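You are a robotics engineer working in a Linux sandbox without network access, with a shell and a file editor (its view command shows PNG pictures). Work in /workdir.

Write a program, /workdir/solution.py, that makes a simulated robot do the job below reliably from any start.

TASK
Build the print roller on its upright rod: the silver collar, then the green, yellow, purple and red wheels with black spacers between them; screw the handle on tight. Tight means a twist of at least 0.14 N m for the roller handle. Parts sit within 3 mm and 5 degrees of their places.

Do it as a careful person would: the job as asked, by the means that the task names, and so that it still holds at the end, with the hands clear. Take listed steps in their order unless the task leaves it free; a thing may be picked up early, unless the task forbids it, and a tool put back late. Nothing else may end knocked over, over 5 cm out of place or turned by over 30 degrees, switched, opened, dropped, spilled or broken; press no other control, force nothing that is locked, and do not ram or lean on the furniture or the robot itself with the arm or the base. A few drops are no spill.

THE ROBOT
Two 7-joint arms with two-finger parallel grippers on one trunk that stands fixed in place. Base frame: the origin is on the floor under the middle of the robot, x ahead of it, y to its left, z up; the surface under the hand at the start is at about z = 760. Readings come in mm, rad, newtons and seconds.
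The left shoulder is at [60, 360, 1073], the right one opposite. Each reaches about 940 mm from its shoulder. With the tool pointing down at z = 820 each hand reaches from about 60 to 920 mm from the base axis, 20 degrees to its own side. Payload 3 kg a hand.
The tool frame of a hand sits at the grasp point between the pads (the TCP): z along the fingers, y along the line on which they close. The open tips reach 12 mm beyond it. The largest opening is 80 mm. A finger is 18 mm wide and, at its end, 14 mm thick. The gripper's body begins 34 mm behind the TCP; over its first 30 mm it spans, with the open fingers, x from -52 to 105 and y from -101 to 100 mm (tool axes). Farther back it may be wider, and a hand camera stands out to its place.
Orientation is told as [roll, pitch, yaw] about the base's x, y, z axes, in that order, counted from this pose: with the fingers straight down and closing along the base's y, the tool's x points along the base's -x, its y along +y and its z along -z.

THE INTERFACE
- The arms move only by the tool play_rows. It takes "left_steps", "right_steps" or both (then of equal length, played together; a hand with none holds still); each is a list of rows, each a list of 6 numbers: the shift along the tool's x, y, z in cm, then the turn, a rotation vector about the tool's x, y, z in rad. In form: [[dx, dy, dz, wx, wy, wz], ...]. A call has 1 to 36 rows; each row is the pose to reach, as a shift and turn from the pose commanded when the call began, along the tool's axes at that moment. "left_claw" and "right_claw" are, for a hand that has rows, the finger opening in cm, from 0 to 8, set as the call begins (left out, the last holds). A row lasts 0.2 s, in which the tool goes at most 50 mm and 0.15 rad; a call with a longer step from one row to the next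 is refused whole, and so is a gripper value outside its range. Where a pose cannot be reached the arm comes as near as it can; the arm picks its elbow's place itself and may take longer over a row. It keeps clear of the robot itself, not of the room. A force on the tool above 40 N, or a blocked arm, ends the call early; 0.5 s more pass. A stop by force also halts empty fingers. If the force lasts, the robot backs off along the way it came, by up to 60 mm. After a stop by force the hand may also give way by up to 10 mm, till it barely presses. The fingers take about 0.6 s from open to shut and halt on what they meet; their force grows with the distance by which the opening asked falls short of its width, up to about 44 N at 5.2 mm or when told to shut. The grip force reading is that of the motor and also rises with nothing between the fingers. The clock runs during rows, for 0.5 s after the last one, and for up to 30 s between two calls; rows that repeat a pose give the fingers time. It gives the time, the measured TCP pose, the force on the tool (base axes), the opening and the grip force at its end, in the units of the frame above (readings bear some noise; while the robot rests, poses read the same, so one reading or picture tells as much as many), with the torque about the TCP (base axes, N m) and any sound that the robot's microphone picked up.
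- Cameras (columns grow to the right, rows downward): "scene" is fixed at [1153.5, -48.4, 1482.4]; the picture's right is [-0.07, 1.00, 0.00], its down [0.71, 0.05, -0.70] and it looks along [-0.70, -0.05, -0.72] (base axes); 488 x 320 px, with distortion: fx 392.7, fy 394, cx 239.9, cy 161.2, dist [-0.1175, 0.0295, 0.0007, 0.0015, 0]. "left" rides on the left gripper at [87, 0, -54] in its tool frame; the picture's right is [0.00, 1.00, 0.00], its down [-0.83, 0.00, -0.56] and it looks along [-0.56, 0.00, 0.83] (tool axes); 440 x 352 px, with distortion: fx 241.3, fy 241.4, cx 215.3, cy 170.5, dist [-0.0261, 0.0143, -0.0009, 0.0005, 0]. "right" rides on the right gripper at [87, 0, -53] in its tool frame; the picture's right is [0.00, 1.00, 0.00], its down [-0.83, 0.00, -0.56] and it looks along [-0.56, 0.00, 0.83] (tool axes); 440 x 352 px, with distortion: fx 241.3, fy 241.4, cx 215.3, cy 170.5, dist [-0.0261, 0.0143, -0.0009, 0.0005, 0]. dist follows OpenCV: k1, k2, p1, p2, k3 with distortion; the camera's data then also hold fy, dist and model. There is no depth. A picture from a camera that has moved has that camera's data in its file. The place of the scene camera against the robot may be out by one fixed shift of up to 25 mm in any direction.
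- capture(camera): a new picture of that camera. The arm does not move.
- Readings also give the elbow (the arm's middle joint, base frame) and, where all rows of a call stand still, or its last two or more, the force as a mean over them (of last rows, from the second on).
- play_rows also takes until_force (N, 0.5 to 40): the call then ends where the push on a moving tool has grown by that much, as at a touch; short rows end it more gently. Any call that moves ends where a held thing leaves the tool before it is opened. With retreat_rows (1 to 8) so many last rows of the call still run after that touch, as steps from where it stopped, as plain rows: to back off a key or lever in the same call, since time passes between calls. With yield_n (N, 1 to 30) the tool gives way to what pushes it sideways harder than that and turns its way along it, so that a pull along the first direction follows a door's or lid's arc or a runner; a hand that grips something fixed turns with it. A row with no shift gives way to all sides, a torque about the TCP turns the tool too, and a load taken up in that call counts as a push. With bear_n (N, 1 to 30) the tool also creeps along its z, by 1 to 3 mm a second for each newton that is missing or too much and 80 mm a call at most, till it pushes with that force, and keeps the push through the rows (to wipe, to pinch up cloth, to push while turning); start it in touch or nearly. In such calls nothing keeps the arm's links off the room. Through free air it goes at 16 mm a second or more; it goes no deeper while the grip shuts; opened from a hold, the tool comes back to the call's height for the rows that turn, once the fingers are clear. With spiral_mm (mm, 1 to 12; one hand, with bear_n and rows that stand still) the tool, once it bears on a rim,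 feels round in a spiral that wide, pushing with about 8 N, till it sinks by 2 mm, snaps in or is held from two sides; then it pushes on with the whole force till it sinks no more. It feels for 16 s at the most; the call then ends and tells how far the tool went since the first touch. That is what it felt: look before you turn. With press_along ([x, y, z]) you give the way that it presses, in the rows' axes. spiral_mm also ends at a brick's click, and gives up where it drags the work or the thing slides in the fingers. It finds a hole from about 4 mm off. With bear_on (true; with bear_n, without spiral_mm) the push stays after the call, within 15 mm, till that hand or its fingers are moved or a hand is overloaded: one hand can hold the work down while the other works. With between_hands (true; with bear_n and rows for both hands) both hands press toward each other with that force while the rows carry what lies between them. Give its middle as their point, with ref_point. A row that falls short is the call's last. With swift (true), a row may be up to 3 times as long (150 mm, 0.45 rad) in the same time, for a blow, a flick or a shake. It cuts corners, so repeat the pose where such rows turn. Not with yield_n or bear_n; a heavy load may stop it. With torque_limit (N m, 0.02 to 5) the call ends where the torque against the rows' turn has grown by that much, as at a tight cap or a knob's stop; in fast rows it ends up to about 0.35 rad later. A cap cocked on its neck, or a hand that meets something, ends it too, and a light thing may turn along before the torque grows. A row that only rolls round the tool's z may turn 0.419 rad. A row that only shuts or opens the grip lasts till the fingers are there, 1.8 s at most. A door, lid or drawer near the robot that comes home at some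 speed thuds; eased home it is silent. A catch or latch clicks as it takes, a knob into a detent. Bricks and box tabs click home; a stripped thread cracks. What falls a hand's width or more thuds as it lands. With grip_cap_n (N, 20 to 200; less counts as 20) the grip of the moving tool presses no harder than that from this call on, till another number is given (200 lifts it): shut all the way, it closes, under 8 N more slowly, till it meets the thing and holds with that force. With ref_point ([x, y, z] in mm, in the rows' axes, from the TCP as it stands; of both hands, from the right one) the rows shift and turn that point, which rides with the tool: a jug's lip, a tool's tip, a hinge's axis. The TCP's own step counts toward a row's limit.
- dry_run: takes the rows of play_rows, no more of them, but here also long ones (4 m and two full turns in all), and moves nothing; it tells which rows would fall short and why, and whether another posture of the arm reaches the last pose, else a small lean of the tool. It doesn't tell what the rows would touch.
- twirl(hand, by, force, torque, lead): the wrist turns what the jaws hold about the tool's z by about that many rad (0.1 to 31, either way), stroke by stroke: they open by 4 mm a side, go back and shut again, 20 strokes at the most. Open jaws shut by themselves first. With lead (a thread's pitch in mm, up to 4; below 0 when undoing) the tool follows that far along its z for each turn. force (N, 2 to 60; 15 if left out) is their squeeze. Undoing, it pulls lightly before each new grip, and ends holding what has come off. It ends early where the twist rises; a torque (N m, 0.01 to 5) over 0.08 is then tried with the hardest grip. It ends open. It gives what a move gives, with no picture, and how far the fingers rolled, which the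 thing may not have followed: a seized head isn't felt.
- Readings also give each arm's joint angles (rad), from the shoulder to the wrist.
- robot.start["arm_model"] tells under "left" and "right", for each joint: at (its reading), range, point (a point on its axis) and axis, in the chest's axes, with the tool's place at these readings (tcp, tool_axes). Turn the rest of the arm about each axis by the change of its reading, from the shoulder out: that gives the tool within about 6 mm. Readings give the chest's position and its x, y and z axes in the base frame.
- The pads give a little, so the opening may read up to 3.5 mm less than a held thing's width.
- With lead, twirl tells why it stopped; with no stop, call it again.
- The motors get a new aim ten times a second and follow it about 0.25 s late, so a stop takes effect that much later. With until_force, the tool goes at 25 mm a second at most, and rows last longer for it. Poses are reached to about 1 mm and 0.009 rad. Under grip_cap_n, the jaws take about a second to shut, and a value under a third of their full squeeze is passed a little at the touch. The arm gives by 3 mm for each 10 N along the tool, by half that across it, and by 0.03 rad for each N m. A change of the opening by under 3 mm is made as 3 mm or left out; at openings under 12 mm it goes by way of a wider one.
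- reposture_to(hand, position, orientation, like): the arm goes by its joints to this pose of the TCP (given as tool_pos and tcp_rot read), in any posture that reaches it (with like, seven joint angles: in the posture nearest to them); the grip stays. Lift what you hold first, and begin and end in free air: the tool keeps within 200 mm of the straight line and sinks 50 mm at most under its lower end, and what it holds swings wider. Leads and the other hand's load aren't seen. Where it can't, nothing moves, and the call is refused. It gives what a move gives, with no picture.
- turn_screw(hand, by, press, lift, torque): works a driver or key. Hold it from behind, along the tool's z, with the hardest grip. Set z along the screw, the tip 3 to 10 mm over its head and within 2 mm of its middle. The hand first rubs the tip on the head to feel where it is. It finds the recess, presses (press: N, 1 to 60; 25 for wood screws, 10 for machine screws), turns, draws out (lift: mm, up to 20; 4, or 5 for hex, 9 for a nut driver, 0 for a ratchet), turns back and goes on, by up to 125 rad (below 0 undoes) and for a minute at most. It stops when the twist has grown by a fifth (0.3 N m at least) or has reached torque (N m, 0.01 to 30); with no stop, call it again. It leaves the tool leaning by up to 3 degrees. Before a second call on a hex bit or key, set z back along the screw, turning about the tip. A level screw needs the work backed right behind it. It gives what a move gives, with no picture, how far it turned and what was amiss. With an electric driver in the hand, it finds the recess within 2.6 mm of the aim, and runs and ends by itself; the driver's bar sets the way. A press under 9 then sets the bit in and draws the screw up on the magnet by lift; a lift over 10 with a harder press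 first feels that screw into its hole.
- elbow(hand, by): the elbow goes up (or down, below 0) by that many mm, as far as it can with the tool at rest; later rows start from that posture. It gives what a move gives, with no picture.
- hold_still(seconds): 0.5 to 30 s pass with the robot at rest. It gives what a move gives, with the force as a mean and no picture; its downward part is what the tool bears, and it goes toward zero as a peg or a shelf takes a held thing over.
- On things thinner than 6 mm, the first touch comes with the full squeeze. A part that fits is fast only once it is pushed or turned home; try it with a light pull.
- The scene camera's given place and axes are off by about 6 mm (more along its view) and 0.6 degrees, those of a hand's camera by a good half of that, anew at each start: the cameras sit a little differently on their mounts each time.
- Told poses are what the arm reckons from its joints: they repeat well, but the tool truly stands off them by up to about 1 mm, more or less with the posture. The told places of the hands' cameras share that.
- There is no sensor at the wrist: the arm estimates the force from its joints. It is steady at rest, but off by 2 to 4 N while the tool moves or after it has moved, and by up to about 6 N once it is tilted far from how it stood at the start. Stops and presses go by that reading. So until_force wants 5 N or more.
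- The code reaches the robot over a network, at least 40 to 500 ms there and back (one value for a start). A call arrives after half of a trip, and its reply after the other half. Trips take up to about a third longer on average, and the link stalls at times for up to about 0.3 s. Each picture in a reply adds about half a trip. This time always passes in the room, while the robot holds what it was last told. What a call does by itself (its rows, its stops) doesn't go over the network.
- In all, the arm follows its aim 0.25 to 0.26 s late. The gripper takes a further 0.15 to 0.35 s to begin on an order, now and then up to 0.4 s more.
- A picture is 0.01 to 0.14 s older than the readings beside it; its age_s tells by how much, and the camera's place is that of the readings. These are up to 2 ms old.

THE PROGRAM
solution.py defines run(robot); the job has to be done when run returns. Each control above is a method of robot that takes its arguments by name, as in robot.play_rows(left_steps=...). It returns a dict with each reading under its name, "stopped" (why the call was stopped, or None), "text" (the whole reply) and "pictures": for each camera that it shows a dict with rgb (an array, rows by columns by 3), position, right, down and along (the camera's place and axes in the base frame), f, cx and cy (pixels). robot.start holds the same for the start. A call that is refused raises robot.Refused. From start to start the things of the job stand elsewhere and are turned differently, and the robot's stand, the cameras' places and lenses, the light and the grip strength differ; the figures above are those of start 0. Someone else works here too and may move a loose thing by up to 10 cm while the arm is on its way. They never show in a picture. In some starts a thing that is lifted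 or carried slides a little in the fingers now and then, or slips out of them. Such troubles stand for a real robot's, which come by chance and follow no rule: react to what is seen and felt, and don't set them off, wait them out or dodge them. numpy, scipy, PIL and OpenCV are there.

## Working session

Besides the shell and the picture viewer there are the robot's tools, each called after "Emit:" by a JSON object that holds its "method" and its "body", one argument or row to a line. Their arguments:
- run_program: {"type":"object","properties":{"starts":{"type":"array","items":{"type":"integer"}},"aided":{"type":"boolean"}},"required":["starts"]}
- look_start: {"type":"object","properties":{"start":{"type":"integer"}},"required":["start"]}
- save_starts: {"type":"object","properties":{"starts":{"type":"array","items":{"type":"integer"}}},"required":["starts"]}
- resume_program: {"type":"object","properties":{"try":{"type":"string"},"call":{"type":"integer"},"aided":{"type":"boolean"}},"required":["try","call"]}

Start 0 reads:
clock: 0.0
left_tool_pos: [539.3, 170.3, 1066.4]
left_tcp_rot: [0.0, 0.0, 0.0]
left_ft_force: [0.0, 0.0, 0.0]
left_wrist_torque: [0.0, 0.0, 0.0]
left_finger_gap: 79.9
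left_grasp_force: 0.0
left_joint angles: [0.293, -0.089, 0.082, 2.187, 0.009, 1.044, 0.37]
left_elbow: [108.9, 337.9, 1394.9]
right_tool_pos: [584.4, -378.7, 1097.8]
right_tcp_rot: [0.0, -0.002, -0.002]
right_ft_force: [0.0, 0.0, 0.0]
right_wrist_torque: [0.0, 0.0, 0.0]
right_finger_gap: 79.9
right_grasp_force: 0.1
right_joint angles: [-0.044, -0.089, 0.009, 2.103, 0.002, 1.124, -0.035]
right_elbow: [114.0, -361.9, 1394.8]
chest position: [0.0, -0.0, 1073.1]
chest axes: [[1.0, -0.0002, 0.0], [0.0002, 1.0, 0.0], [0.0, 0.0, 1.0]]
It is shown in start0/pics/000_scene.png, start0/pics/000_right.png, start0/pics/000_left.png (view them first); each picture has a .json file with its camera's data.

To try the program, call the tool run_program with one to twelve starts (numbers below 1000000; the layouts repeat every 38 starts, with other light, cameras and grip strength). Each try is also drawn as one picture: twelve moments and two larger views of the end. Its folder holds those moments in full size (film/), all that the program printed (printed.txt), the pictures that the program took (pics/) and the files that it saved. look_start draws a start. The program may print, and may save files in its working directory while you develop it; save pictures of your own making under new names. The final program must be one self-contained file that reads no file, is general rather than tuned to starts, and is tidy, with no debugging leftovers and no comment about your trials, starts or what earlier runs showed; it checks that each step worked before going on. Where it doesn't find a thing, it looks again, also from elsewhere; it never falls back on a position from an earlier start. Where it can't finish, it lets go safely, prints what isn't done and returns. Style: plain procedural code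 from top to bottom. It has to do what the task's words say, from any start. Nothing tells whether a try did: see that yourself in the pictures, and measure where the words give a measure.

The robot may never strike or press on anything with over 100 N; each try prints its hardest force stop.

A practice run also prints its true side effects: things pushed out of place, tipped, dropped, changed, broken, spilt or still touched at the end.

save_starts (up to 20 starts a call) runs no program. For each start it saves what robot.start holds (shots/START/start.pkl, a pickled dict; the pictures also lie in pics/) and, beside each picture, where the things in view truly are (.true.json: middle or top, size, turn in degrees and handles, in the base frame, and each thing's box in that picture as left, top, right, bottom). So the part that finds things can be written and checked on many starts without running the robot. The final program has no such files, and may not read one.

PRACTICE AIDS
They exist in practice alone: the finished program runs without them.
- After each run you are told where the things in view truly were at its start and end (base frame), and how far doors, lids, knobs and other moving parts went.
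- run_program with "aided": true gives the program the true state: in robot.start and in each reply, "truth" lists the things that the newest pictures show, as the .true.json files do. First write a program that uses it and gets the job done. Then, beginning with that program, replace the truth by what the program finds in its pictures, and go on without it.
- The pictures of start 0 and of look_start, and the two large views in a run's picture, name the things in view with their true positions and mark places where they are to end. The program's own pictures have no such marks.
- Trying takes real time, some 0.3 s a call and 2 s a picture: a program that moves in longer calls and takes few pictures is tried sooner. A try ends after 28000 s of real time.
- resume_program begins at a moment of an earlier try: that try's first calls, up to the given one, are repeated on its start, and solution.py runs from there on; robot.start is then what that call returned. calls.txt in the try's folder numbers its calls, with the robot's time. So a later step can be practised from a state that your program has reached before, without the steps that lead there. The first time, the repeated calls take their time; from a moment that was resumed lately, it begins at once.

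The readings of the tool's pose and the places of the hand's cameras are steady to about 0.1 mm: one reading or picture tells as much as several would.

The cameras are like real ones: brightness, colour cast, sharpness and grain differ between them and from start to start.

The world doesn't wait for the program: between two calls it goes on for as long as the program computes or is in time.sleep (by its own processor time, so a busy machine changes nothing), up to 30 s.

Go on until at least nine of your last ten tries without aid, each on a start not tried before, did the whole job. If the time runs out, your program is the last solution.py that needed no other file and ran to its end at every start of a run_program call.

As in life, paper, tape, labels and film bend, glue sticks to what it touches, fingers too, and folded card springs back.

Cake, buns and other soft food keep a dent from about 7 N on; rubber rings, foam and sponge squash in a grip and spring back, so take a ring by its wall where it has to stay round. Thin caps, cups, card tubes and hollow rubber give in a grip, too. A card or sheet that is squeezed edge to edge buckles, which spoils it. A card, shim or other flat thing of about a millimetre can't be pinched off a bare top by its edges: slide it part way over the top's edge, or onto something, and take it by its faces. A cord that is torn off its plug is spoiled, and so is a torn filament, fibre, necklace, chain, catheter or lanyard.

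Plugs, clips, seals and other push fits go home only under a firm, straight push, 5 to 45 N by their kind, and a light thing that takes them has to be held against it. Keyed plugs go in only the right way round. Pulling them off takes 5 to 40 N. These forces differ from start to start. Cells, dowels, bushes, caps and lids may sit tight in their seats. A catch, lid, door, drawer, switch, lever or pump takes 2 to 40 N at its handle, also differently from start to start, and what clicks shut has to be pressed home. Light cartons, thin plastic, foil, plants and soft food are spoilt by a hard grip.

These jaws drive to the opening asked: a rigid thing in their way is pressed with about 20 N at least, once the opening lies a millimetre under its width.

```bash
cd /workdir; ls -laR . | head -50; for f in start0/pics/*.json; do echo $f; cat $f; echo; done; python3 --version; nproc; free -g
```

```text
.:
total 16
drwxr-xr-x  4 agent agent 4096 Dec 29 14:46 .
drwxr-xr-x 22 root  root  4096 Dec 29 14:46 ..
drwxr-xr-x  2 agent agent 4096 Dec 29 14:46 pics
drwxr-xr-x  3 agent agent 4096 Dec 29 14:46 start0

./pics:
total 8
drwxr-xr-x 2 agent agent 4096 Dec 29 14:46 .
drwxr-xr-x 4 agent agent 4096 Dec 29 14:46 ..

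./start0:
total 12
drwxr-xr-x 3 agent agent 4096 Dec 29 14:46 .
drwxr-xr-x 4 agent agent 4096 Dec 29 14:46 ..
drwxr-xr-x 2 agent agent 4096 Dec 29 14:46 pics

./start0/pics:
total 696
drwxr-xr-x 2 agent agent   4096 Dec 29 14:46 .
drwxr-xr-x 3 agent agent   4096 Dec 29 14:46 ..
-rw-r--r-- 1 agent agent    271 Jan  1  1970 000_left.json
-rw-r--r-- 1 agent agent 236789 Jan  1  1970 000_left.png
-rw-r--r-- 1 agent agent    273 Jan  1  1970 000_right.json
-rw-r--r-- 1 agent agent 209124 Jan  1  1970 000_right.png
-rw-r--r-- 1 agent agent    275 Jan  1  1970 000_scene.json
-rw-r--r-- 1 agent agent 241356 Jan  1  1970 000_scene.png
start0/pics/000_left.json
{"position": [452.6, 170.3, 1120.1], "right": [0.0016, 1.0, -0.0002], "down": [0.8264, -0.0012, 0.563], "along": [0.563, -0.001, -0.8264], "f": 241.3, "cx": 215.3, "cy": 170.5, "fy": 241.4, "dist": [-0.0261, 0.0143, -0.0009, 0.0005, 0], "model": "radial", "age_s": 0.089}
start0/pics/000_right.json
{"position": [497.5, -378.8, 1151.5], "right": [0.0038, 1.0, 0.0004], "down": [0.8253, -0.0034, 0.5647], "along": [0.5647, -0.0017, -0.8253], "f": 241.3, "cx": 215.3, "cy": 170.5, "fy": 241.4, "dist": [-0.0261, 0.0143, -0.0009, 0.0005, 0], "model": "radial", "age_s": 0.09}
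start0/pics/000_scene.json
{"position": [1153.5, -48.4, 1482.4], "right": [-0.0683, 0.9977, 0.0], "down": [0.7141, 0.0489, -0.6984], "along": [-0.6967, -0.0477, -0.7158], "f": 392.7, "cx": 239.9, "cy": 161.2, "fy": 394.0, "dist": [-0.1175, 0.0295, 0.0007, 0.0015, 0], "model": "radial", "age_s": 0.092}
Python 3.13.15
2
               total        used        free      shared  buff/cache   available
Mem:               3           0           3           0           0           3
Swap:              0           0           0
```

View /workdir/start0/pics/000_scene.png

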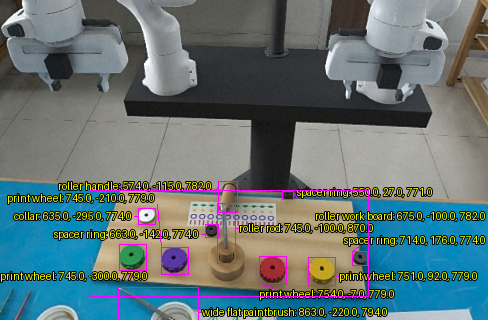

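View /workdir/start0/pics/000_right.png

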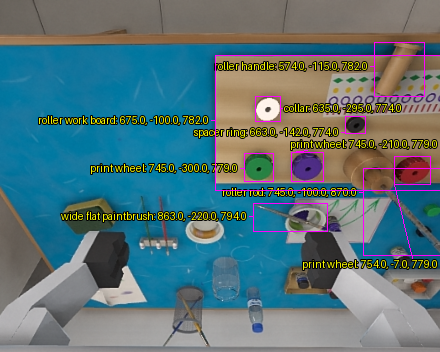

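View /workdir/start0/pics/000_left.png

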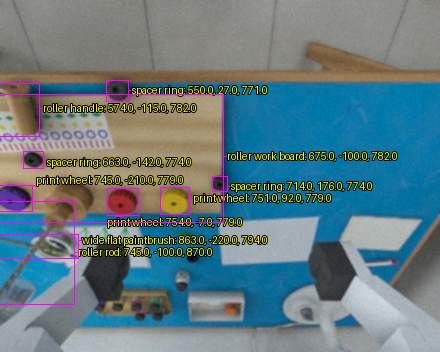

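Emit:
{"method": "save_starts", "body": {
  "starts": [0,1,2,3,4,5,6,7,8,9,10,11,12,13,14,15,16,17,18,19]
}}

```text
shots/0: start.pkl, pics/000_scene.true.json, pics/000_right.true.json, pics/000_left.true.json
shots/1: start.pkl, pics/000_scene.true.json, pics/000_right.true.json, pics/000_left.true.json
shots/2: start.pkl, pics/000_scene.true.json, pics/000_right.true.json, pics/000_left.true.json
shots/3: start.pkl, pics/000_scene.true.json, pics/000_right.true.json, pics/000_left.true.json
shots/4: start.pkl, pics/000_scene.true.json, pics/000_right.true.json, pics/000_left.true.json
shots/5: start.pkl, pics/000_scene.true.json, pics/000_right.true.json, pics/000_left.true.json
shots/6: start.pkl, pics/000_scene.true.json, pics/000_right.true.json, pics/000_left.true.json
shots/7: start.pkl, pics/000_scene.true.json, pics/000_right.true.json, pics/000_left.true.json
shots/8: start.pkl, pics/000_scene.true.json, pics/000_right.true.json, pics/000_left.true.json
shots/9: start.pkl, pics/000_scene.true.json, pics/000_right.true.json, pics/000_left.true.json
shots/10: start.pkl, pics/000_scene.true.json, pics/000_right.true.json, pics/000_left.true.json
shots/11: start.pkl, pics/000_scene.true.json, pics/000_right.true.json, pics/000_left.true.json
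shots/12: start.pkl, pics/000_scene.true.json, pics/000_right.true.json, pics/000_left.true.json
shots/13: start.pkl, pics/000_scene.true.json, pics/000_right.true.json, pics/000_left.true.json
shots/14: start.pkl, pics/000_scene.true.json, pics/000_right.true.json, pics/000_left.true.json
shots/15: start.pkl, pics/000_scene.true.json, pics/000_right.true.json, pics/000_left.true.json
shots/16: start.pkl, pics/000_scene.true.json, pics/000_right.true.json, pics/000_left.true.json
shots/17: start.pkl, pics/000_scene.true.json, pics/000_right.true.json, pics/000_left.true.json
shots/18: start.pkl, pics/000_scene.true.json, pics/000_right.true.json, pics/000_left.true.json
shots/19: start.pkl, pics/000_scene.true.json, pics/000_right.true.json, pics/000_left.true.json
```

Emit:
{"method": "look_start", "body": {
  "start": 1
}}

```text
clock: 0.0
left_tool_pos: [675.1, 134.4, 1051.5]
left_tcp_rot: [0.002, -0.002, 0.0]
left_ft_force: [0.0, 0.0, 0.0]
left_wrist_torque: [0.0, 0.0, 0.0]
left_finger_gap: 80.0
left_grasp_force: 0.0
left_joint angles: [0.318, 0.34, 0.038, 1.66, -0.016, 1.138, 0.361]
left_elbow: [232.9, 300.1, 1343.1]
right_tool_pos: [550.0, -390.0, 1115.4]
right_tcp_rot: [0.0, 0.0, 0.0]
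right_ft_force: [0.0, 0.0, 0.0]
right_wrist_torque: [0.0, 0.0, 0.0]
right_finger_gap: 80.0
right_grasp_force: 0.0
right_joint angles: [-0.058, -0.201, -0.003, 2.18, 0.0, 1.162, -0.061]
right_elbow: [78.0, -361.1, 1398.9]
chest position: [-0.0, 0.0, 1072.9]
chest axes: [[1.0, -0.0002, 0.0], [0.0002, 1.0, 0.0], [0.0, 0.0, 1.0]]
pictures: runs/002_start1/pics/000_scene.png, runs/002_start1/pics/000_right.png, runs/002_start1/pics/000_left.png
```

```bash
cd /workdir; ls -R shots/0 runs; for f in shots/0/pics/*.true.json; do echo $f; cat $f; echo; done; python3 -c "
import pickle
d=pickle.load(open('shots/0/start.pkl','rb'))
for k,v in d.items():
    if k=='pictures':
        for c,p in v.items(): print(c,{a:(b.shape if hasattr(b,'shape') and a=='rgb' else b) for a,b in p.items()})
    else: print(k,repr(v))
"
```

```text
runs:
002_start1

runs/002_start1:
pics

runs/002_start1/pics:
000_left.json
000_left.png
000_right.json
000_right.png
000_scene.json
000_scene.png

shots/0:
pics
start.pkl

shots/0/pics:
000_left.json
000_left.png
000_left.true.json
000_right.json
000_right.png
000_right.true.json
000_scene.json
000_scene.png
000_scene.true.json
shots/0/pics/000_left.true.json
{"time_s": 0.0, "things": [{"name": "collar", "centre": [635.0, -295.0, 774.0], "size": [38.0, 38.0, 10.0], "yaw": -90.0, "tilt": 0, "foot_top_z": [769.0, 779.0]}, {"name": "print wheel", "centre": [745.0, -300.0, 779.0], "size": [53.0, 53.0, 20.0], "yaw": -90.0, "tilt": 0, "foot_top_z": [769.0, 789.0]}, {"name": "spacer ring", "centre": [663.0, -142.0, 774.0], "size": [28.0, 28.0, 10.0], "yaw": 125.0, "tilt": 0, "foot_top_z": [769.0, 779.0], "box": [23, 151, 43, 168]}, {"name": "print wheel", "centre": [751.0, 92.0, 779.0], "size": [53.0, 53.0, 20.0], "yaw": -109.0, "tilt": 0, "foot_top_z": [769.0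, 789.0], "box": [160, 187, 189, 214]}, {"name": "spacer ring", "centre": [550.0, 27.0, 771.0], "size": [28.0, 28.0, 10.0], "yaw": 133.0, "tilt": 28, "foot_top_z": [757.0, 784.0], "box": [106, 80, 128, 101]}, {"name": "print wheel", "centre": [745.0, -210.0, 779.0], "size": [53.0, 53.0, 20.0], "yaw": -90.0, "tilt": 0, "foot_top_z": [769.0, 789.0], "box": [-5, 185, 32, 211]}, {"name": "spacer ring", "centre": [714.0, 176.0, 774.0], "size": [28.0, 28.0, 10.0], "yaw": -134.0, "tilt": 0, "foot_top_z": [769.0, 779.0], "box": [212, 176, 227, 191]}, {"name": "print wheel", "centre": [754.0, -7.0, 779.0], "size": [53.0, 53.0, 20.0], "yaw": 89.0, "tilt": 0, "foot_top_z": [769.0, 789.0], "box": [107, 188, 138, 215]}, {"name": "roller handle", "centre": [574.0, -115.0, 782.0], "size": [34.0, 34.0, 70.0], "yaw": 58.0, "tilt": 90, "foot_top_z": [765.0, 799.0], "box": [-1, 83, 39, 136]}, {"name": "roller rod", "centre": [745.0, -100.0, 870.0], "size": [34.0, 34.0, 203.0], "yaw": -90.0, "tilt": 0, "foot_top_z": [769.0, 972.0], "box": [-9, 201, 74, 304]}, {"name": "roller work board", "centre": [675.0, -100.0, 782.0], "size": [560.0, 236.0, 45.0], "yaw": -90.0, "tilt": 0, "foot_top_z": [760.0, 805.0], "box": [-16, 94, 223, 222]}, {"name": "wide flat paintbrush", "centre": [863.0, -220.0, 794.0], "size": [187.0, 9.0, 8.0], "yaw": 65.0, "tilt": 1, "foot_top_z": [788.0, 800.0], "box": [-15, 234, 78, 258]}]}
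shots/0/pics/000_right.true.json
{"time_s": 0.0, "things": [{"name": "collar", "centre": [635.0, -295.0, 774.0], "size": [38.0, 38.0, 10.0], "yaw": -90.0, "tilt": 0, "foot_top_z": [769.0, 779.0], "box": [255, 96, 280, 121]}, {"name": "print wheel", "centre": [745.0, -300.0, 779.0], "size": [53.0, 53.0, 20.0], "yaw": -90.0, "tilt": 0, "foot_top_z": [769.0, 789.0], "box": [244, 153, 273, 181]}, {"name": "spacer ring", "centre": [663.0, -142.0, 774.0], "size": [28.0, 28.0, 10.0], "yaw": 125.0, "tilt": 0, "foot_top_z": [769.0, 779.0], "box": [345, 116, 365, 133]}, {"name": "print wheel", "centre": [751.0, 92.0, 779.0], "size": [53.0, 53.0, 20.0], "yaw": -109.0, "tilt": 0, "foot_top_z": [769.0, 789.0]}, {"name": "spacer ring", "centre": [550.0, 27.0, 771.0], "size": [28.0, 28.0, 10.0], "yaw": 133.0, "tilt": 28, "foot_top_z": [757.0, 784.0]}, {"name": "print wheel", "centre": [745.0, -210.0, 779.0], "size": [53.0, 53.0, 20.0], "yaw": -90.0, "tilt": 0, "foot_top_z": [769.0, 789.0], "box": [291, 152, 323, 181]}, {"name": "spacer ring", "centre": [714.0, 176.0, 774.0], "size": [28.0, 28.0, 10.0], "yaw": -134.0, "tilt": 0, "foot_top_z": [769.0, 779.0]}, {"name": "print wheel", "centre": [754.0, -7.0, 779.0], "size": [53.0, 53.0, 20.0], "yaw": 89.0, "tilt": 0, "foot_top_z": [769.0, 789.0], "box": [394, 156, 430, 184]}, {"name": "roller handle", "centre": [574.0, -115.0, 782.0], "size": [34.0, 34.0, 70.0], "yaw": 58.0, "tilt": 90, "foot_top_z": [765.0, 799.0], "box": [374, 42, 424, 96]}, {"name": "roller rod", "centre": [745.0, -100.0, 870.0], "size": [34.0, 34.0, 203.0], "yaw": -90.0, "tilt": 0, "foot_top_z": [769.0, 972.0], "box": [363, 168, 447, 255]}, {"name": "roller work board", "centre": [675.0, -100.0, 782.0], "size": [560.0, 236.0, 45.0], "yaw": -90.0, "tilt": 0, "foot_top_z":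 [760.0, 805.0], "box": [215, 55, 447, 190]}, {"name": "wide flat paintbrush", "centre": [863.0, -220.0, 794.0], "size": [187.0, 9.0, 8.0], "yaw": 65.0, "tilt": 1, "foot_top_z": [788.0, 800.0], "box": [253, 203, 327, 231]}]}
shots/0/pics/000_scene.true.json
{"time_s": 0.0, "things": [{"name": "collar", "centre": [635.0, -295.0, 774.0], "size": [38.0, 38.0, 10.0], "yaw": -90.0, "tilt": 0, "foot_top_z": [769.0, 779.0], "box": [138, 208, 155, 224]}, {"name": "print wheel", "centre": [745.0, -300.0, 779.0], "size": [53.0, 53.0, 20.0], "yaw": -90.0, "tilt": 0, "foot_top_z": [769.0, 789.0], "box": [119, 244, 146, 270]}, {"name": "spacer ring", "centre": [663.0, -142.0, 774.0], "size": [28.0, 28.0, 10.0], "yaw": 125.0, "tilt": 0, "foot_top_z": [769.0, 779.0], "box": [205, 224, 218, 237]}, {"name": "print wheel", "centre": [751.0, 92.0, 779.0], "size": [53.0, 53.0, 20.0], "yaw": -109.0, "tilt": 0, "foot_top_z": [769.0, 789.0], "box": [308, 257, 335, 285]}, {"name": "spacer ring", "centre": [550.0, 27.0, 771.0], "size": [28.0, 28.0, 10.0], "yaw": 133.0, "tilt": 28, "foot_top_z": [757.0, 784.0], "box": [282, 191, 293, 199]}, {"name": "print wheel", "centre": [745.0, -210.0, 779.0], "size": [53.0, 53.0, 20.0], "yaw": -90.0, "tilt": 0, "foot_top_z": [769.0, 789.0], "box": [161, 247, 188, 274]}, {"name": "spacer ring", "centre": [714.0, 176.0, 774.0], "size": [28.0, 28.0, 10.0], "yaw": -134.0, "tilt": 0, "foot_top_z": [769.0, 779.0], "box": [352, 251, 367, 265]}, {"name": "print wheel", "centre": [754.0, -7.0, 779.0], "size": [53.0, 53.0, 20.0], "yaw": 89.0, "tilt": 0, "foot_top_z": [769.0, 789.0], "box": [259, 256, 286, 283]}, {"name": "roller handle", "centre": [574.0, -115.0, 782.0], "size": [34.0, 34.0, 70.0], "yaw": 58.0, "tilt": 90, "foot_top_z": [765.0, 799.0], "box": [218, 181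, 237, 212]}, {"name": "roller rod", "centre": [745.0, -100.0, 870.0], "size": [34.0, 34.0, 203.0], "yaw": -90.0, "tilt": 0, "foot_top_z": [769.0, 972.0], "box": [217, 203, 235, 263]}, {"name": "roller work board", "centre": [675.0, -100.0, 782.0], "size": [560.0, 236.0, 45.0], "yaw": -90.0, "tilt": 0, "foot_top_z": [760.0, 805.0], "box": [89, 190, 368, 296]}, {"name": "wide flat paintbrush", "centre": [863.0, -220.0, 794.0], "size": [187.0, 9.0, 8.0], "yaw": 65.0, "tilt": 1, "foot_top_z": [788.0, 800.0], "box": [118, 287, 198, 334]}]}
stopped None
text 'clock: 0.0\nleft_tool_pos: [539.3, 170.3, 1066.4]\nleft_tcp_rot: [0.0, 0.0, 0.0]\nleft_ft_force: [0.0, 0.0, 0.0]\nleft_wrist_torque: [0.0, 0.0, 0.0]\nleft_finger_gap: 79.9\nleft_grasp_force: 0.0\nleft_joint angles: [0.293, -0.089, 0.082, 2.187, 0.009, 1.044, 0.37]\nleft_elbow: [108.9, 337.9, 1394.9]\nright_tool_pos: [584.4, -378.7, 1097.8]\nright_tcp_rot: [0.0, -0.002, -0.002]\nright_ft_force: [0.0, 0.0, 0.0]\nright_wrist_torque: [0.0, 0.0, 0.0]\nright_finger_gap: 79.9\nright_grasp_force: 0.1\nright_joint angles: [-0.044, -0.089, 0.009, 2.103, 0.002, 1.124, -0.035]\nright_elbow: [114.0, -361.9, 1394.8]\nchest position: [0.0, -0.0, 1073.1]\nchest axes: [[1.0, -0.0002, 0.0], [0.0002, 1.0, 0.0], [0.0, 0.0, 1.0]]'
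clock 0.0
left_tool_pos [539.3, 170.3, 1066.4]
left_tcp_rot [0.0, 0.0, 0.0]
left_ft_force [0.0, 0.0, 0.0]
left_wrist_torque [0.0, 0.0, 0.0]
left_finger_gap 79.9
left_grasp_force 0.0
left_joint angles [0.293, -0.089, 0.082, 2.187, 0.009, 1.044, 0.37]
left_elbow [108.9, 337.9, 1394.9]
right_tool_pos [584.4, -378.7, 1097.8]
right_tcp_rot [0.0, -0.002, -0.002]
right_ft_force [0.0, 0.0, 0.0]
right_wrist_torque [0.0, 0.0, 0.0]
right_finger_gap 79.9
right_grasp_force 0.1
right_joint angles [-0.044, -0.089, 0.009, 2.103, 0.002, 1.124, -0.035]
right_elbow [114.0, -361.9, 1394.8]
chest position [0.0, -0.0, 1073.1]
chest axes [[1.0, -0.0002, 0.0], [0.0002, 1.0, 0.0], [0.0, 0.0, 1.0]]
scene {'position': array([1153.5,  -48.4, 1482.4]), 'right': array([-0.0683,  0.9977,  0.    ]), 'down': array([ 0.7141,  0.0489, -0.6984]), 'along': array([-0.6967, -0.0477, -0.7158]), 'f': 392.7, 'cx': 239.9, 'cy': 161.2, 'fy': 394.0, 'dist': array([-0.1175,  0.0295,  0.0007,  0.0015,  0.    ]), 'model': 'radial', 'age_s': 0.092, 'rgb': (320, 488, 3)}
right {'position': array([ 497.5, -378.8, 1151.5]), 'right': array([3.8e-03, 1.0e+00, 4.0e-04]), 'down': array([ 0.8253, -0.0034,  0.5647]), 'along': array([ 0.5647, -0.0017, -0.8253]), 'f': 241.3, 'cx': 215.3, 'cy': 170.5, 'fy': 241.4, 'dist': array([-0.0261,  0.0143, -0.0009,  0.0005,  0.    ]), 'model': 'radial', 'age_s': 0.09, 'rgb': (352, 440, 3)}
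left {'position': array([ 452.6,  170.3, 1120.1]), 'right': array([ 1.6e-03,  1.0e+00, -2.0e-04]), 'down': array([ 0.8264, -0.0012,  0.563 ]), 'along': array([ 0.563 , -0.001 , -0.8264]), 'f': 241.3, 'cx': 215.3, 'cy': 170.5, 'fy': 241.4, 'dist': array([-0.0261,  0.0143, -0.0009,  0.0005,  0.    ]), 'model': 'radial', 'age_s': 0.089, 'rgb': (352, 440, 3)}
arm_model {'left': {'at': [0.29339, -0.08971, 0.08151, 2.18655, 0.00838, 1.04441, 0.37018], 'range': [[-2.86234, 2.86234], [-1.72788, 1.72788], [-2.86234, 2.86234], [0.10472, 3.03687], [-2.86234, 2.86234], [-0.57596, 3.12414], [-3.64774, 2.07694]], 'point': [[60.0, 360.0, 0.0], [60.0, 360.0, 0.0], [32.9, 368.2, 314.7], [109.4, 338.1, 322.1], [457.3, 202.3, 200.5], [457.3, 202.3, 200.5], [539.3, 170.4, 93.5]], 'axis': [[0.0, 0.0, -1.0], [0.2892, 0.9573, 0.0], [0.0857, -0.0259, -0.996], [0.3658, 0.9307, 0.0073], [-0.806, 0.3129, 0.5024], [0.3619, 0.9322, 0.0], [0.0, 0.0, 1.0]], 'slides': [False, False, False, False, False, False, False], 'tcp': [539.3, 170.4, -6.5], 'tool_axes': [[-1.0, 0.0001, 0.0], [0.0001, 1.0, 0.0], [0.0, 0.0, -1.0]]}, 'right': {'at': [-0.04451, -0.08884, 0.00855, 2.10382, 0.00192, 1.12469, -0.03438], 'range': [[-2.86234, 2.86234], [-1.72788, 1.72788], [-2.86234, 2.86234], [0.10472, 3.03687], [-2.86234, 2.86234], [-0.57596, 3.12414], [-3.64774, 2.07694]], 'point': [[60.0, -360.0, 0.0], [60.0, -360.0, 0.0], [32.0, -358.8, 314.8], [114.1, -361.7, 322.1], [496.1, -375.5, 231.6], [496.1, -375.5, 231.6], [584.2, -378.6, 124.8]], 'axis': [[0.0, 0.0, 1.0], [0.0444, 0.999, 0.0], [-0.0887, 0.0039, 0.9961], [0.0359, 0.9994, -0.0008], [0.9024, -0.0328, -0.4297], [0.0367, 0.9993, 0.0009], [0.002, 0.0008, -1.0]], 'slides': [False, False, False, False, False, False, False], 'tcp': [584.4, -378.6, 24.8], 'tool_axes':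 [[-1.0, 0.0024, -0.002], [0.0024, 1.0, 0.0008], [0.002, 0.0008, -1.0]]}}
```

Emit:
{"method": "save_starts", "body": {
  "starts": [20,21,22,23,24,25]
}}

```text
shots/20: start.pkl, pics/000_scene.true.json, pics/000_right.true.json, pics/000_left.true.json
shots/21: start.pkl, pics/000_scene.true.json, pics/000_right.true.json, pics/000_left.true.json
shots/22: start.pkl, pics/000_scene.true.json, pics/000_right.true.json, pics/000_left.true.json
shots/23: start.pkl, pics/000_scene.true.json, pics/000_right.true.json, pics/000_left.true.json
shots/24: start.pkl, pics/000_scene.true.json, pics/000_right.true.json, pics/000_left.true.json
shots/25: start.pkl, pics/000_scene.true.json, pics/000_right.true.json, pics/000_left.true.json
```

```bash
cd /workdir; mkdir -p dev; cat > dev/summ.py <<'E'
import json,pickle,sys
import numpy as np
for s in range(26):
    th={}
    for c in ['scene','left','right']:
        for t in json.load(open(f'shots/{s}/pics/000_{c}.true.json'))['things']:
            th[(t['name'],tuple(t['centre']))]=t
    d=pickle.load(open(f'shots/{s}/start.pkl','rb'))
    print('START',s,d['left_tool_pos'],d['right_tool_pos'],d['left_tcp_rot'],d['right_tcp_rot'],d['chest position'],d['pictures']['scene']['position'],d['pictures']['scene']['rgb'].shape,d['pictures']['left']['rgb'].shape, d['pictures']['left']['f'])
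    for k in sorted(th):
        t=th[k]; print('   ',t['name'],t['centre'],t['size'],t['yaw'],t['tilt'],t['foot_top_z'], {a:b for a,b in t.items() if a not in('name','centre','size','yaw','tilt','foot_top_z','box')} or '')
E
python3 dev/summ.py | head -150
```

```text
START 0 [539.3, 170.3, 1066.4] [584.4, -378.7, 1097.8] [0.0, 0.0, 0.0] [0.0, -0.002, -0.002] [0.0, -0.0, 1073.1] [1153.5  -48.4 1482.4] (320, 488, 3) (352, 440, 3) 241.3
    collar [635.0, -295.0, 774.0] [38.0, 38.0, 10.0] -90.0 0 [769.0, 779.0] 
    print wheel [745.0, -300.0, 779.0] [53.0, 53.0, 20.0] -90.0 0 [769.0, 789.0] 
    print wheel [745.0, -210.0, 779.0] [53.0, 53.0, 20.0] -90.0 0 [769.0, 789.0] 
    print wheel [751.0, 92.0, 779.0] [53.0, 53.0, 20.0] -109.0 0 [769.0, 789.0] 
    print wheel [754.0, -7.0, 779.0] [53.0, 53.0, 20.0] 89.0 0 [769.0, 789.0] 
    roller handle [574.0, -115.0, 782.0] [34.0, 34.0, 70.0] 58.0 90 [765.0, 799.0] 
    roller rod [745.0, -100.0, 870.0] [34.0, 34.0, 203.0] -90.0 0 [769.0, 972.0] 
    roller work board [675.0, -100.0, 782.0] [560.0, 236.0, 45.0] -90.0 0 [760.0, 805.0] 
    spacer ring [550.0, 27.0, 771.0] [28.0, 28.0, 10.0] 133.0 28 [757.0, 784.0] 
    spacer ring [663.0, -142.0, 774.0] [28.0, 28.0, 10.0] 125.0 0 [769.0, 779.0] 
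    spacer ring [714.0, 176.0, 774.0] [28.0, 28.0, 10.0] -134.0 0 [769.0, 779.0] 
    wide flat paintbrush [863.0, -220.0, 794.0] [187.0, 9.0, 8.0] 65.0 1 [788.0, 800.0] 
START 1 [675.1, 134.4, 1051.5] [550.0, -390.0, 1115.4] [0.002, -0.002, 0.0] [0.0, 0.0, 0.0] [-0.0, 0.0, 1072.9] [ 911.9 -256.2 1593.7] (320, 488, 3) (352, 440, 3) 241.3Traceback (most recent call last):
  File "/workdir/dev/summ.py", line 11, in <module>
    t=th[k]; print('   ',t['name'],t['centre'],t['size'],t['yaw'],t['tilt'],t['foot_top_z'], {a:b for a,b in t.items() if a not in('name','centre','size','yaw','tilt','foot_top_z','box')} or '')
                                               ~^^^^^^^^
KeyError: 'size'
```

```bash
cd /workdir; cat > dev/mont.py <<'E'
import sys
from PIL import Image, ImageDraw
def mont(files,out,cols=3,scale=1.0,labels=None):
    ims=[Image.open(f).convert('RGB') for f in files]
    w=int(max(i.width for i in ims)*scale);h=int(max(i.height for i in ims)*scale)
    rows=(len(ims)+cols-1)//cols
    M=Image.new('RGB',(w*cols,h*rows))
    for k,i in enumerate(ims):
        i=i.resize((int(i.width*scale),int(i.height*scale)),Image.LANCZOS)
        ImageDraw.Draw(i).text((3,3),labels[k] if labels else files[k][-28:],fill=(255,255,0))
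        M.paste(i,((k%cols)*w,(k//cols)*h))
    M.save(out)
if __name__=='__main__':
    mont(sys.argv[4:],sys.argv[1],int(sys.argv[2]),float(sys.argv[3]))
E
python3 dev/mont.py /tmp/m1.png 4 1 $(for s in 0 1 2 3 4 5 6 7 8 9 10 11; do echo shots/$s/pics/000_scene.png; done)
```

```text
(no output)
```

View /tmp/m1.png

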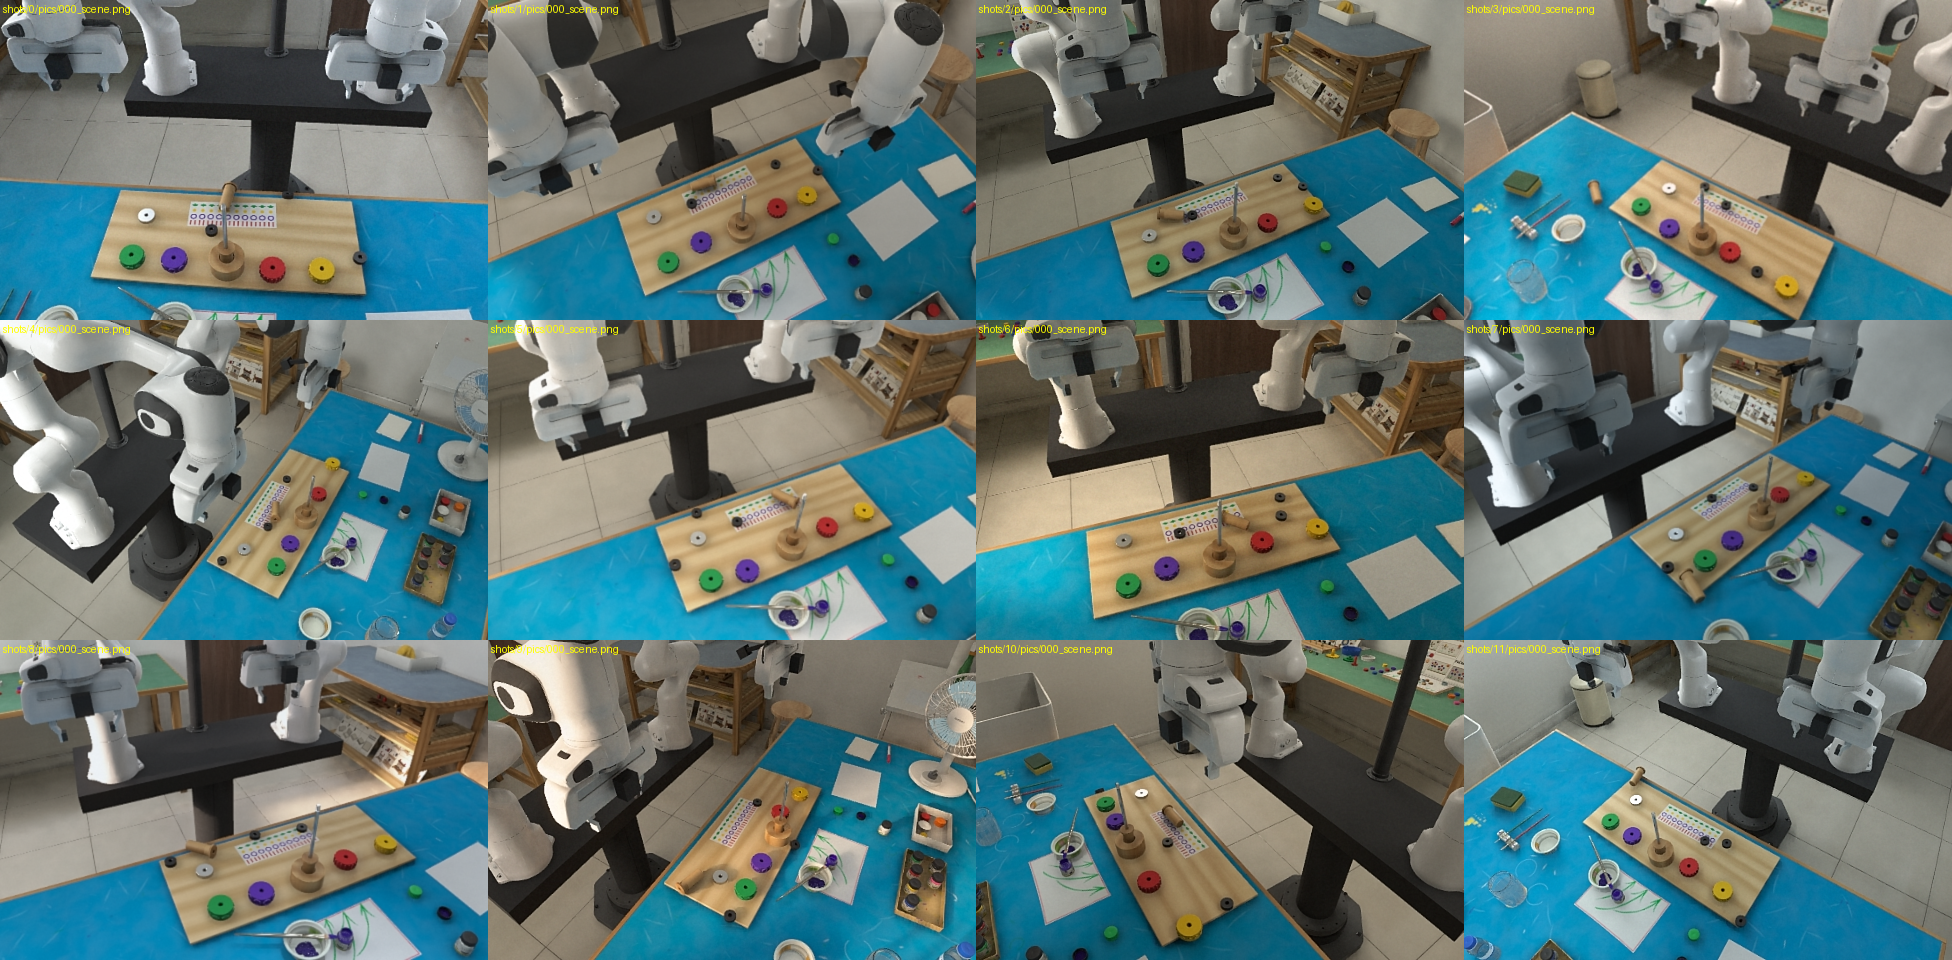

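```bash
cd /workdir; cat > dev/summ.py <<'E'
import json,pickle,sys,os
import numpy as np
for s in map(int,sys.argv[1:]):
    th={}
    for c in ['scene','left','right']:
        for t in json.load(open(f'shots/{s}/pics/000_{c}.true.json'))['things']:
            th[(t['name'],tuple(t.get('centre',t.get('top',[0]))))]=t
    d=pickle.load(open(f'shots/{s}/start.pkl','rb'))
    print('START',s,d['left_tool_pos'],d['right_tool_pos'],d['left_tcp_rot'],d['right_tcp_rot'],d['chest position'])
    line={}
    for k in sorted(th):
        t=th[k]
        if t['name'] in('collar','print wheel','roller handle','roller rod','roller work board','spacer ring'):
            line.setdefault(t['name'],[]).append('%d,%d,%d'%tuple(t['centre'])+(' y%d'%t['yaw'] if t['name'] in('roller handle','roller work board') else '')+(' t%d'%t['tilt'] if t['tilt'] else ''))
        else: line.setdefault('other',[]).append(t['name'][:10])
    print('   ',' | '.join(k.split()[-1]+': '+'; '.join(v) for k,v in line.items() if k!='other'))
E
python3 dev/summ.py $(seq 0 25); cat shots/1/pics/000_scene.true.json
```

```text
START 0 [539.3, 170.3, 1066.4] [584.4, -378.7, 1097.8] [0.0, 0.0, 0.0] [0.0, -0.002, -0.002] [0.0, -0.0, 1073.1]
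    collar: 635,-295,774 | wheel: 745,-300,779; 745,-210,779; 751,92,779; 754,-7,779 | handle: 574,-115,782 y58 t90 | rod: 745,-100,870 | board: 675,-100,782 y-90 | ring: 550,27,771 t28; 663,-142,774; 714,176,774
START 1 [675.1, 134.4, 1051.5] [550.0, -390.0, 1115.4] [0.002, -0.002, 0.0] [0.0, 0.0, 0.0] [-0.0, 0.0, 1072.9]
    collar: 515,-292,774 | wheel: 633,-207,779; 635,10,779; 640,100,779; 645,-300,779 | handle: 485,-137,784 y-99 t94 | rod: 645,-100,870 | board: 575,-100,782 y-90 | ring: 514,76,774; 522,-187,774; 584,174,774
START 2 [489.3, 217.1, 1129.6] [602.3, -234.8, 1121.5] [0.0, 0.002, 0.0] [0.002, 0.002, -0.002] [-0.0, -0.0, 1073.1]
    collar: 702,-245,774 | wheel: 795,-250,779; 795,-160,779; 797,51,779; 801,199,779 | handle: 665,-172,784 y62 t94 | rod: 795,-50,870 | board: 725,-50,782 y-90 | ring: 660,173,774; 684,-118,774; 724,221,774
START 3 [510.0, 114.0, 1079.4] [471.8, -292.0, 1114.4] [0.0, 0.0, 0.0] [-0.002, 0.002, 0.0] [-0.1, -0.1, 1073.0]
    collar: 647,-230,774 | wheel: 733,23,779; 742,177,779; 745,-250,779; 759,-142,779 | handle: 778,-396,775 y129 t94 | rod: 745,-50,870 | board: 675,-50,782 y-90 | ring: 582,-150,774; 608,-63,774; 741,102,774
START 4 [579.3, 108.2, 1156.5] [545.5, -334.2, 1152.8] [0.0, 0.0, 0.001] [-0.002, 0.002, 0.003] [0.1, -0.1, 1073.3]
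    collar: 535,-195,774 | wheel: 629,273,779; 641,115,779; 645,-200,779; 645,-110,779 | handle: 551,-25,784 y116 t94 | rod: 645,0,870 | board: 575,0,782 y-90 | ring: 499,-261,774; 518,127,774; 556,-85,774
START 5 [654.4, 103.7, 1154.1] [565.6, -341.1, 1056.3] [0.0, 0.0, 0.0] [-0.002, 0.0, 0.0] [0.1, -0.1, 1073.1]
    collar: 685,-195,774 | wheel: 785,110,779; 785,224,779; 801,-208,779; 812,-124,779 | handle: 664,57,784 y-150 t94 | rod: 795,0,870 | board: 725,0,782 y-90 | ring: 611,-171,774; 677,-87,774; 730,-269,774
START 6 [624.2, 193.1, 1080.7] [447.9, -285.9, 1114.0] [0.0, 0.0, 0.0] [-0.003, -0.002, 0.003] [-0.1, -0.1, 1073.1]
    collar: 570,-294,774 | wheel: 674,10,779; 677,-214,779; 679,151,779; 695,-300,779 | handle: 598,-30,784 y50 t94 | rod: 695,-100,870 | board: 625,-100,782 y-90 | ring: 551,113,774; 586,-163,774; 610,89,774
START 7 [680.2, 158.6, 1064.0] [528.7, -328.2, 1080.0] [0.0, 0.0, 0.0] [0.0, 0.0, 0.0] [0.0, 0.0, 1072.9]
    collar: 535,-145,774 | wheel: 620,165,779; 629,283,779; 645,-150,779; 645,-60,779 | handle: 678,-219,783 y-17 t95 | rod: 645,50,870 | board: 575,50,782 y-90 | ring: 496,17,774; 544,140,774; 599,-222,774
START 8 [408.0, 46.2, 1059.8] [498.6, -413.8, 1087.0] [-0.003, -0.002, 0.003] [0.0, 0.0, 0.0] [0.1, 0.1, 1072.8]
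    collar: 635,-245,774 | wheel: 733,182,779; 735,60,779; 745,-250,779; 745,-160,779 | handle: 570,-232,783 y-93 t95 | rod: 745,-50,870 | board: 675,-50,782 y-90 | ring: 569,-90,774; 577,-307,774; 591,32,774
START 9 [547.6, 169.3, 1146.4] [449.5, -288.7, 1074.9] [0.0, -0.002, 0.0] [0.0, 0.002, 0.0] [-0.1, -0.0, 1073.1]
    collar: 573,-148,774 | wheel: 616,139,779; 640,250,779; 645,-150,779; 645,-60,779 | handle: 518,-199,784 y77 t94 | rod: 645,50,870 | board: 575,50,782 y-90 | ring: 535,149,774; 645,-228,774; 699,48,771 t31
START 10 [608.1, 108.2, 1115.4] [452.0, -281.8, 1055.6] [0.0, -0.002, 0.0] [0.0, 0.0, 0.0] [-0.1, -0.1, 1073.0]
    collar: 585,-295,774 | wheel: 680,178,779; 695,-300,779; 695,-210,779; 701,28,779 | handle: 555,-140,784 y94 t94 | rod: 695,-100,870 | board: 625,-100,782 y-90 | ring: 583,168,774; 608,-68,774; 689,-388,771 t28
START 11 [526.1, 306.9, 1125.4] [637.8, -232.4, 1125.9] [0.0, 0.0, 0.0] [0.0, -0.002, 0.0] [-0.1, -0.1, 1073.0]
    collar: 685,-145,774 | wheel: 783,137,779; 790,250,779; 795,-150,779; 795,-60,779 | handle: 609,-209,782 y-75 t90 | rod: 795,50,870 | ring: 657,180,774; 685,123,774; 829,328,774
START 12 [565.4, 204.4, 1094.8] [466.4, -222.3, 1113.8] [0.0, 0.0, 0.0] [0.0, 0.0, 0.0] [0.2, -0.2, 1073.0]
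    collar: 485,-145,774 | wheel: 595,-150,779; 595,-60,779; 596,190,779; 601,302,779 | handle: 422,-135,782 y-87 t90 | rod: 595,50,870 | board: 525,50,782 y-90 | ring: 422,-191,774; 435,220,774; 501,126,774
START 13 [595.2, 268.1, 1110.5] [534.1, -257.8, 1060.2] [0.0, 0.0, 0.0] [0.0, 0.0, 0.0] [-0.2, 0.0, 1073.1]
    collar: 618,-158,774 | wheel: 735,115,779; 740,250,779; 745,-150,779; 745,-60,779 | handle: 699,-287,775 y85 t94 | rod: 745,50,870 | board: 675,50,782 y-90 | ring: 607,230,774; 609,23,774; 686,42,774
START 14 [500.6, 203.3, 1085.9] [525.2, -245.4, 1059.8] [0.0, 0.0, 0.0] [0.0, 0.0, 0.0] [0.0, 0.0, 1073.0]
    collar: 585,-145,774 | wheel: 685,160,779; 690,250,779; 695,-150,779; 713,-51,779 | handle: 576,13,784 y-145 t94 | rod: 695,50,870 | board: 625,50,782 y-90 | ring: 527,93,774; 561,-41,774; 747,104,772 t38
START 15 [585.9, 315.2, 1062.2] [533.4, -176.9, 1141.8] [0.0, -0.002, 0.0] [0.0, 0.0, 0.0] [-0.0, -0.1, 1072.9]
    collar: 585,-145,774 | wheel: 685,160,779; 692,287,779; 695,-60,779; 705,-166,779 | handle: 519,-45,784 y75 t94 | rod: 695,50,870 | board: 625,50,782 y-90 | ring: 517,-105,774; 625,195,774; 630,35,774
START 16 [618.2, 199.6, 1139.8] [539.3, -257.9, 1060.5] [0.0, 0.0, -0.002] [0.0, 0.0, 0.0] [-0.2, 0.1, 1073.1]
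    collar: 534,-125,774 | wheel: 623,321,779; 643,-50,779; 645,-150,779; 645,117,779 | handle: 515,-204,782 y74 t90 | rod: 645,50,870 | board: 575,50,782 y-90 | ring: 461,-87,774; 482,71,774; 569,100,774
START 17 [506.0, 206.2, 1138.4] [561.6, -153.1, 1153.0] [0.0, 0.0, 0.0] [0.002, 0.001, -0.004] [0.0, -0.0, 1073.0]
    collar: 728,-88,774 | wheel: 795,-100,779; 797,203,779; 800,335,779; 804,-19,779 | handle: 723,-187,781 y-56 t104 | rod: 795,100,870 | board: 725,100,782 y-90 | ring: 637,48,774; 648,125,774; 740,273,774
START 18 [334.4, 32.3, 1142.8] [455.6, -411.8, 1121.2] [-0.002, 0.002, 0.002] [0.0, 0.0, 0.0] [-0.0, 0.1, 1073.1]
    collar: 585,-295,774 | wheel: 690,192,776 t15; 695,-300,779; 695,-210,779; 698,-7,779 | handle: 716,-508,775 y79 t94 | ring: 558,-11,774; 578,-132,774; 754,-253,770 t22
START 19 [659.6, 140.8, 1156.7] [578.3, -309.6, 1062.6] [0.0, 0.0, 0.0] [0.0, 0.0, 0.0] [0.2, -0.1, 1073.1]
    collar: 607,-243,774 | wheel: 685,60,779; 693,-228,779; 702,-141,779; 709,239,777 t16 | handle: 510,-228,782 y67 t90 | rod: 695,-50,870 | board: 625,-50,782 y-90 | ring: 511,117,774; 524,-18,774; 752,43,770 t25
START 20 [407.1, 55.3, 1069.6] [458.7, -367.7, 1087.9] [0.0, 0.0, 0.0] [0.0, 0.0, 0.0] [-0.0, -0.1, 1072.8]
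    collar: 602,-237,774 | wheel: 693,214,779; 695,-250,779; 695,-160,779; 698,115,779 | handle: 732,-316,782 y-109 t90 | rod: 695,-50,870 | board: 625,-50,782 y-90 | ring: 546,18,774; 557,-170,774; 577,-76,774
START 21 [665.8, 198.2, 1066.8] [493.7, -254.5, 1143.1] [0.0, 0.0, -0.002] [0.0, 0.0, 0.0] [0.1, -0.0, 1073.1]
    collar: 585,-245,774 | wheel: 681,-261,779; 682,106,779; 695,-160,779; 696,16,779 | handle: 520,-113,783 y95 t95 | rod: 695,-50,870 | board: 625,-50,782 y-90 | ring: 519,19,774; 613,-30,774; 617,204,774
START 22 [492.9, 172.7, 1158.6] [518.3, -239.2, 1105.7] [0.0, 0.0, 0.0] [0.0, -0.005, 0.005] [-0.0, 0.1, 1072.9]
    collar: 535,-195,774 | wheel: 635,110,779; 640,200,779; 645,-200,779; 645,-110,779 | handle: 499,-52,784 y-41 t94 | rod: 645,0,870 | board: 575,0,782 y-90 | ring: 467,82,774; 535,45,774; 696,-51,773 t41
START 23 [577.3, 156.9, 1081.0] [618.2, -295.3, 1101.1] [0.0, -0.002, 0.002] [0.0, 0.0, 0.0] [0.1, 0.1, 1072.9]
    collar: 535,-195,774 | wheel: 634,-99,779; 637,274,779; 645,-200,779; 651,128,779 | handle: 511,-246,784 y98 t94 | rod: 645,0,870 | board: 575,0,782 y-90 | ring: 533,217,774; 546,-11,774; 584,44,774
START 24 [514.0, 306.4, 1109.4] [657.5, -153.6, 1160.5] [0.0, 0.002, 0.0] [0.0, 0.0, 0.0] [0.0, -0.1, 1073.0]
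    collar: 585,-95,774 | wheel: 685,210,779; 695,-100,779; 704,312,779; 709,3,779 | handle: 577,84,784 y-67 t94 | rod: 695,100,870 | board: 625,100,782 y-90 | ring: 563,-1,774; 597,179,774; 626,27,774
START 25 [611.3, 291.4, 1068.2] [600.4, -254.6, 1052.6] [0.0, 0.002, 0.0] [0.0, 0.0, 0.0] [-0.0, -0.0, 1073.0]
    collar: 701,-240,774 | wheel: 777,-239,779; 785,60,779; 790,150,779; 811,-140,779 | handle: 645,-131,784 y-173 t94 | rod: 795,-50,870 | board: 725,-50,782 y-90 | ring: 609,51,774; 666,228,774; 736,-20,774
{"time_s": 0.0, "things": [{"name": "collar", "centre": [515.0, -292.0, 774.0], "size": [38.0, 38.0, 10.0], "yaw": -84.0, "tilt": 0, "foot_top_z": [769.0, 779.0], "box": [158, 210, 174, 225]}, {"name": "print wheel", "centre": [645.0, -300.0, 779.0], "size": [53.0, 53.0, 20.0], "yaw": -90.0, "tilt": 0, "foot_top_z": [769.0, 789.0], "box": [169, 251, 192, 274]}, {"name": "spacer ring", "centre": [522.0, -187.0, 774.0], "size": [28.0, 28.0, 10.0], "yaw": 96.0, "tilt": 0, "foot_top_z": [769.0, 779.0], "box": [198, 198, 209, 209]}, {"name": "print wheel", "centre": [640.0, 100.0, 779.0], "size": [53.0, 53.0, 20.0], "yaw": -90.0, "tilt": 0, "foot_top_z": [769.0, 789.0], "box": [309, 186, 329, 206]}, {"name": "spacer ring", "centre": [514.0, 76.0, 774.0], "size": [28.0, 28.0, 10.0], "yaw": 124.0, "tilt": 0, "foot_top_z": [769.0, 779.0], "box": [282, 159, 293, 169]}, {"name": "print wheel", "centre": [633.0, -207.0, 779.0], "size": [53.0, 53.0, 20.0], "yaw": -115.0, "tilt": 0, "foot_top_z": [769.0, 789.0], "box": [202, 231, 224, 254]}, {"name": "spacer ring", "centre": [584.0, 174.0, 774.0], "size": [28.0, 28.0, 10.0], "yaw": 95.0, "tilt": 0, "foot_top_z": [769.0, 779.0], "box": [325, 166, 335, 175]}, {"name": "print wheel", "centre": [635.0, 10.0, 779.0], "size": [53.0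, 53.0, 20.0], "yaw": -90.0, "tilt": 0, "foot_top_z": [769.0, 789.0], "box": [279, 198, 300, 219]}, {"name": "roller handle", "centre": [485.0, -137.0, 784.0], "size": [34.0, 34.0, 70.0], "yaw": -99.0, "tilt": 94, "foot_top_z": [765.0, 803.0], "box": [202, 174, 229, 191]}, {"name": "bottle cap", "centre": [770.0, 100.0, 766.0], "size": [28.0, 28.0, 13.0], "yaw": -90.0, "tilt": 0, "foot_top_z": [760.0, 773.0], "box": [339, 233, 351, 245]}, {"name": "roller rod", "centre": [645.0, -100.0, 870.0], "size": [34.0, 34.0, 203.0], "yaw": -90.0, "tilt": 0, "foot_top_z": [769.0, 972.0], "box": [247, 193, 261, 230]}, {"name": "paint jar lid", "centre": [840.0, 115.0, 765.0], "size": [29.0, 29.0, 10.0], "yaw": -70.0, "tilt": 180, "foot_top_z": [760.0, 770.0], "box": [359, 254, 372, 267]}, {"name": "blank drawing sheet", "centre": [795.0, 285.0, 760.0], "corners": [[876.0, 185.0, 760.0], [862.0, 395.0, 760.0], [714.0, 384.0, 760.0], [729.0, 175.0, 760.0]], "top_z": 760.0, "own_corners": [[714.0, 384.0, 760.0], [729.0, 175.0, 760.0], [876.0, 185.0, 760.0], [862.0, 395.0, 760.0]], "lies_open": 1.0, "box": [358, 180, 451, 262]}, {"name": "paint jar lid", "centre": [915.0, 85.0, 794.0], "size": [29.0, 29.0, 10.0], "yaw": -80.0, "tilt": 0, "foot_top_z": [789.0, 799.0], "box": [370, 284, 385, 298]}, {"name": "white paint jar", "centre": [915.0, 85.0, 779.0], "size": [31.0, 31.0, 38.0], "yaw": -80.0, "tilt": 0, "foot_top_z": [760.0, 798.0], "box": [366, 285, 381, 301]}, {"name": "roller work board", "centre": [575.0, -100.0, 782.0], "size": [560.0, 236.0, 45.0], "yaw": -90.0, "tilt": 0, "foot_top_z": [760.0, 805.0], "box": [129, 138, 353, 295]}]}
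```

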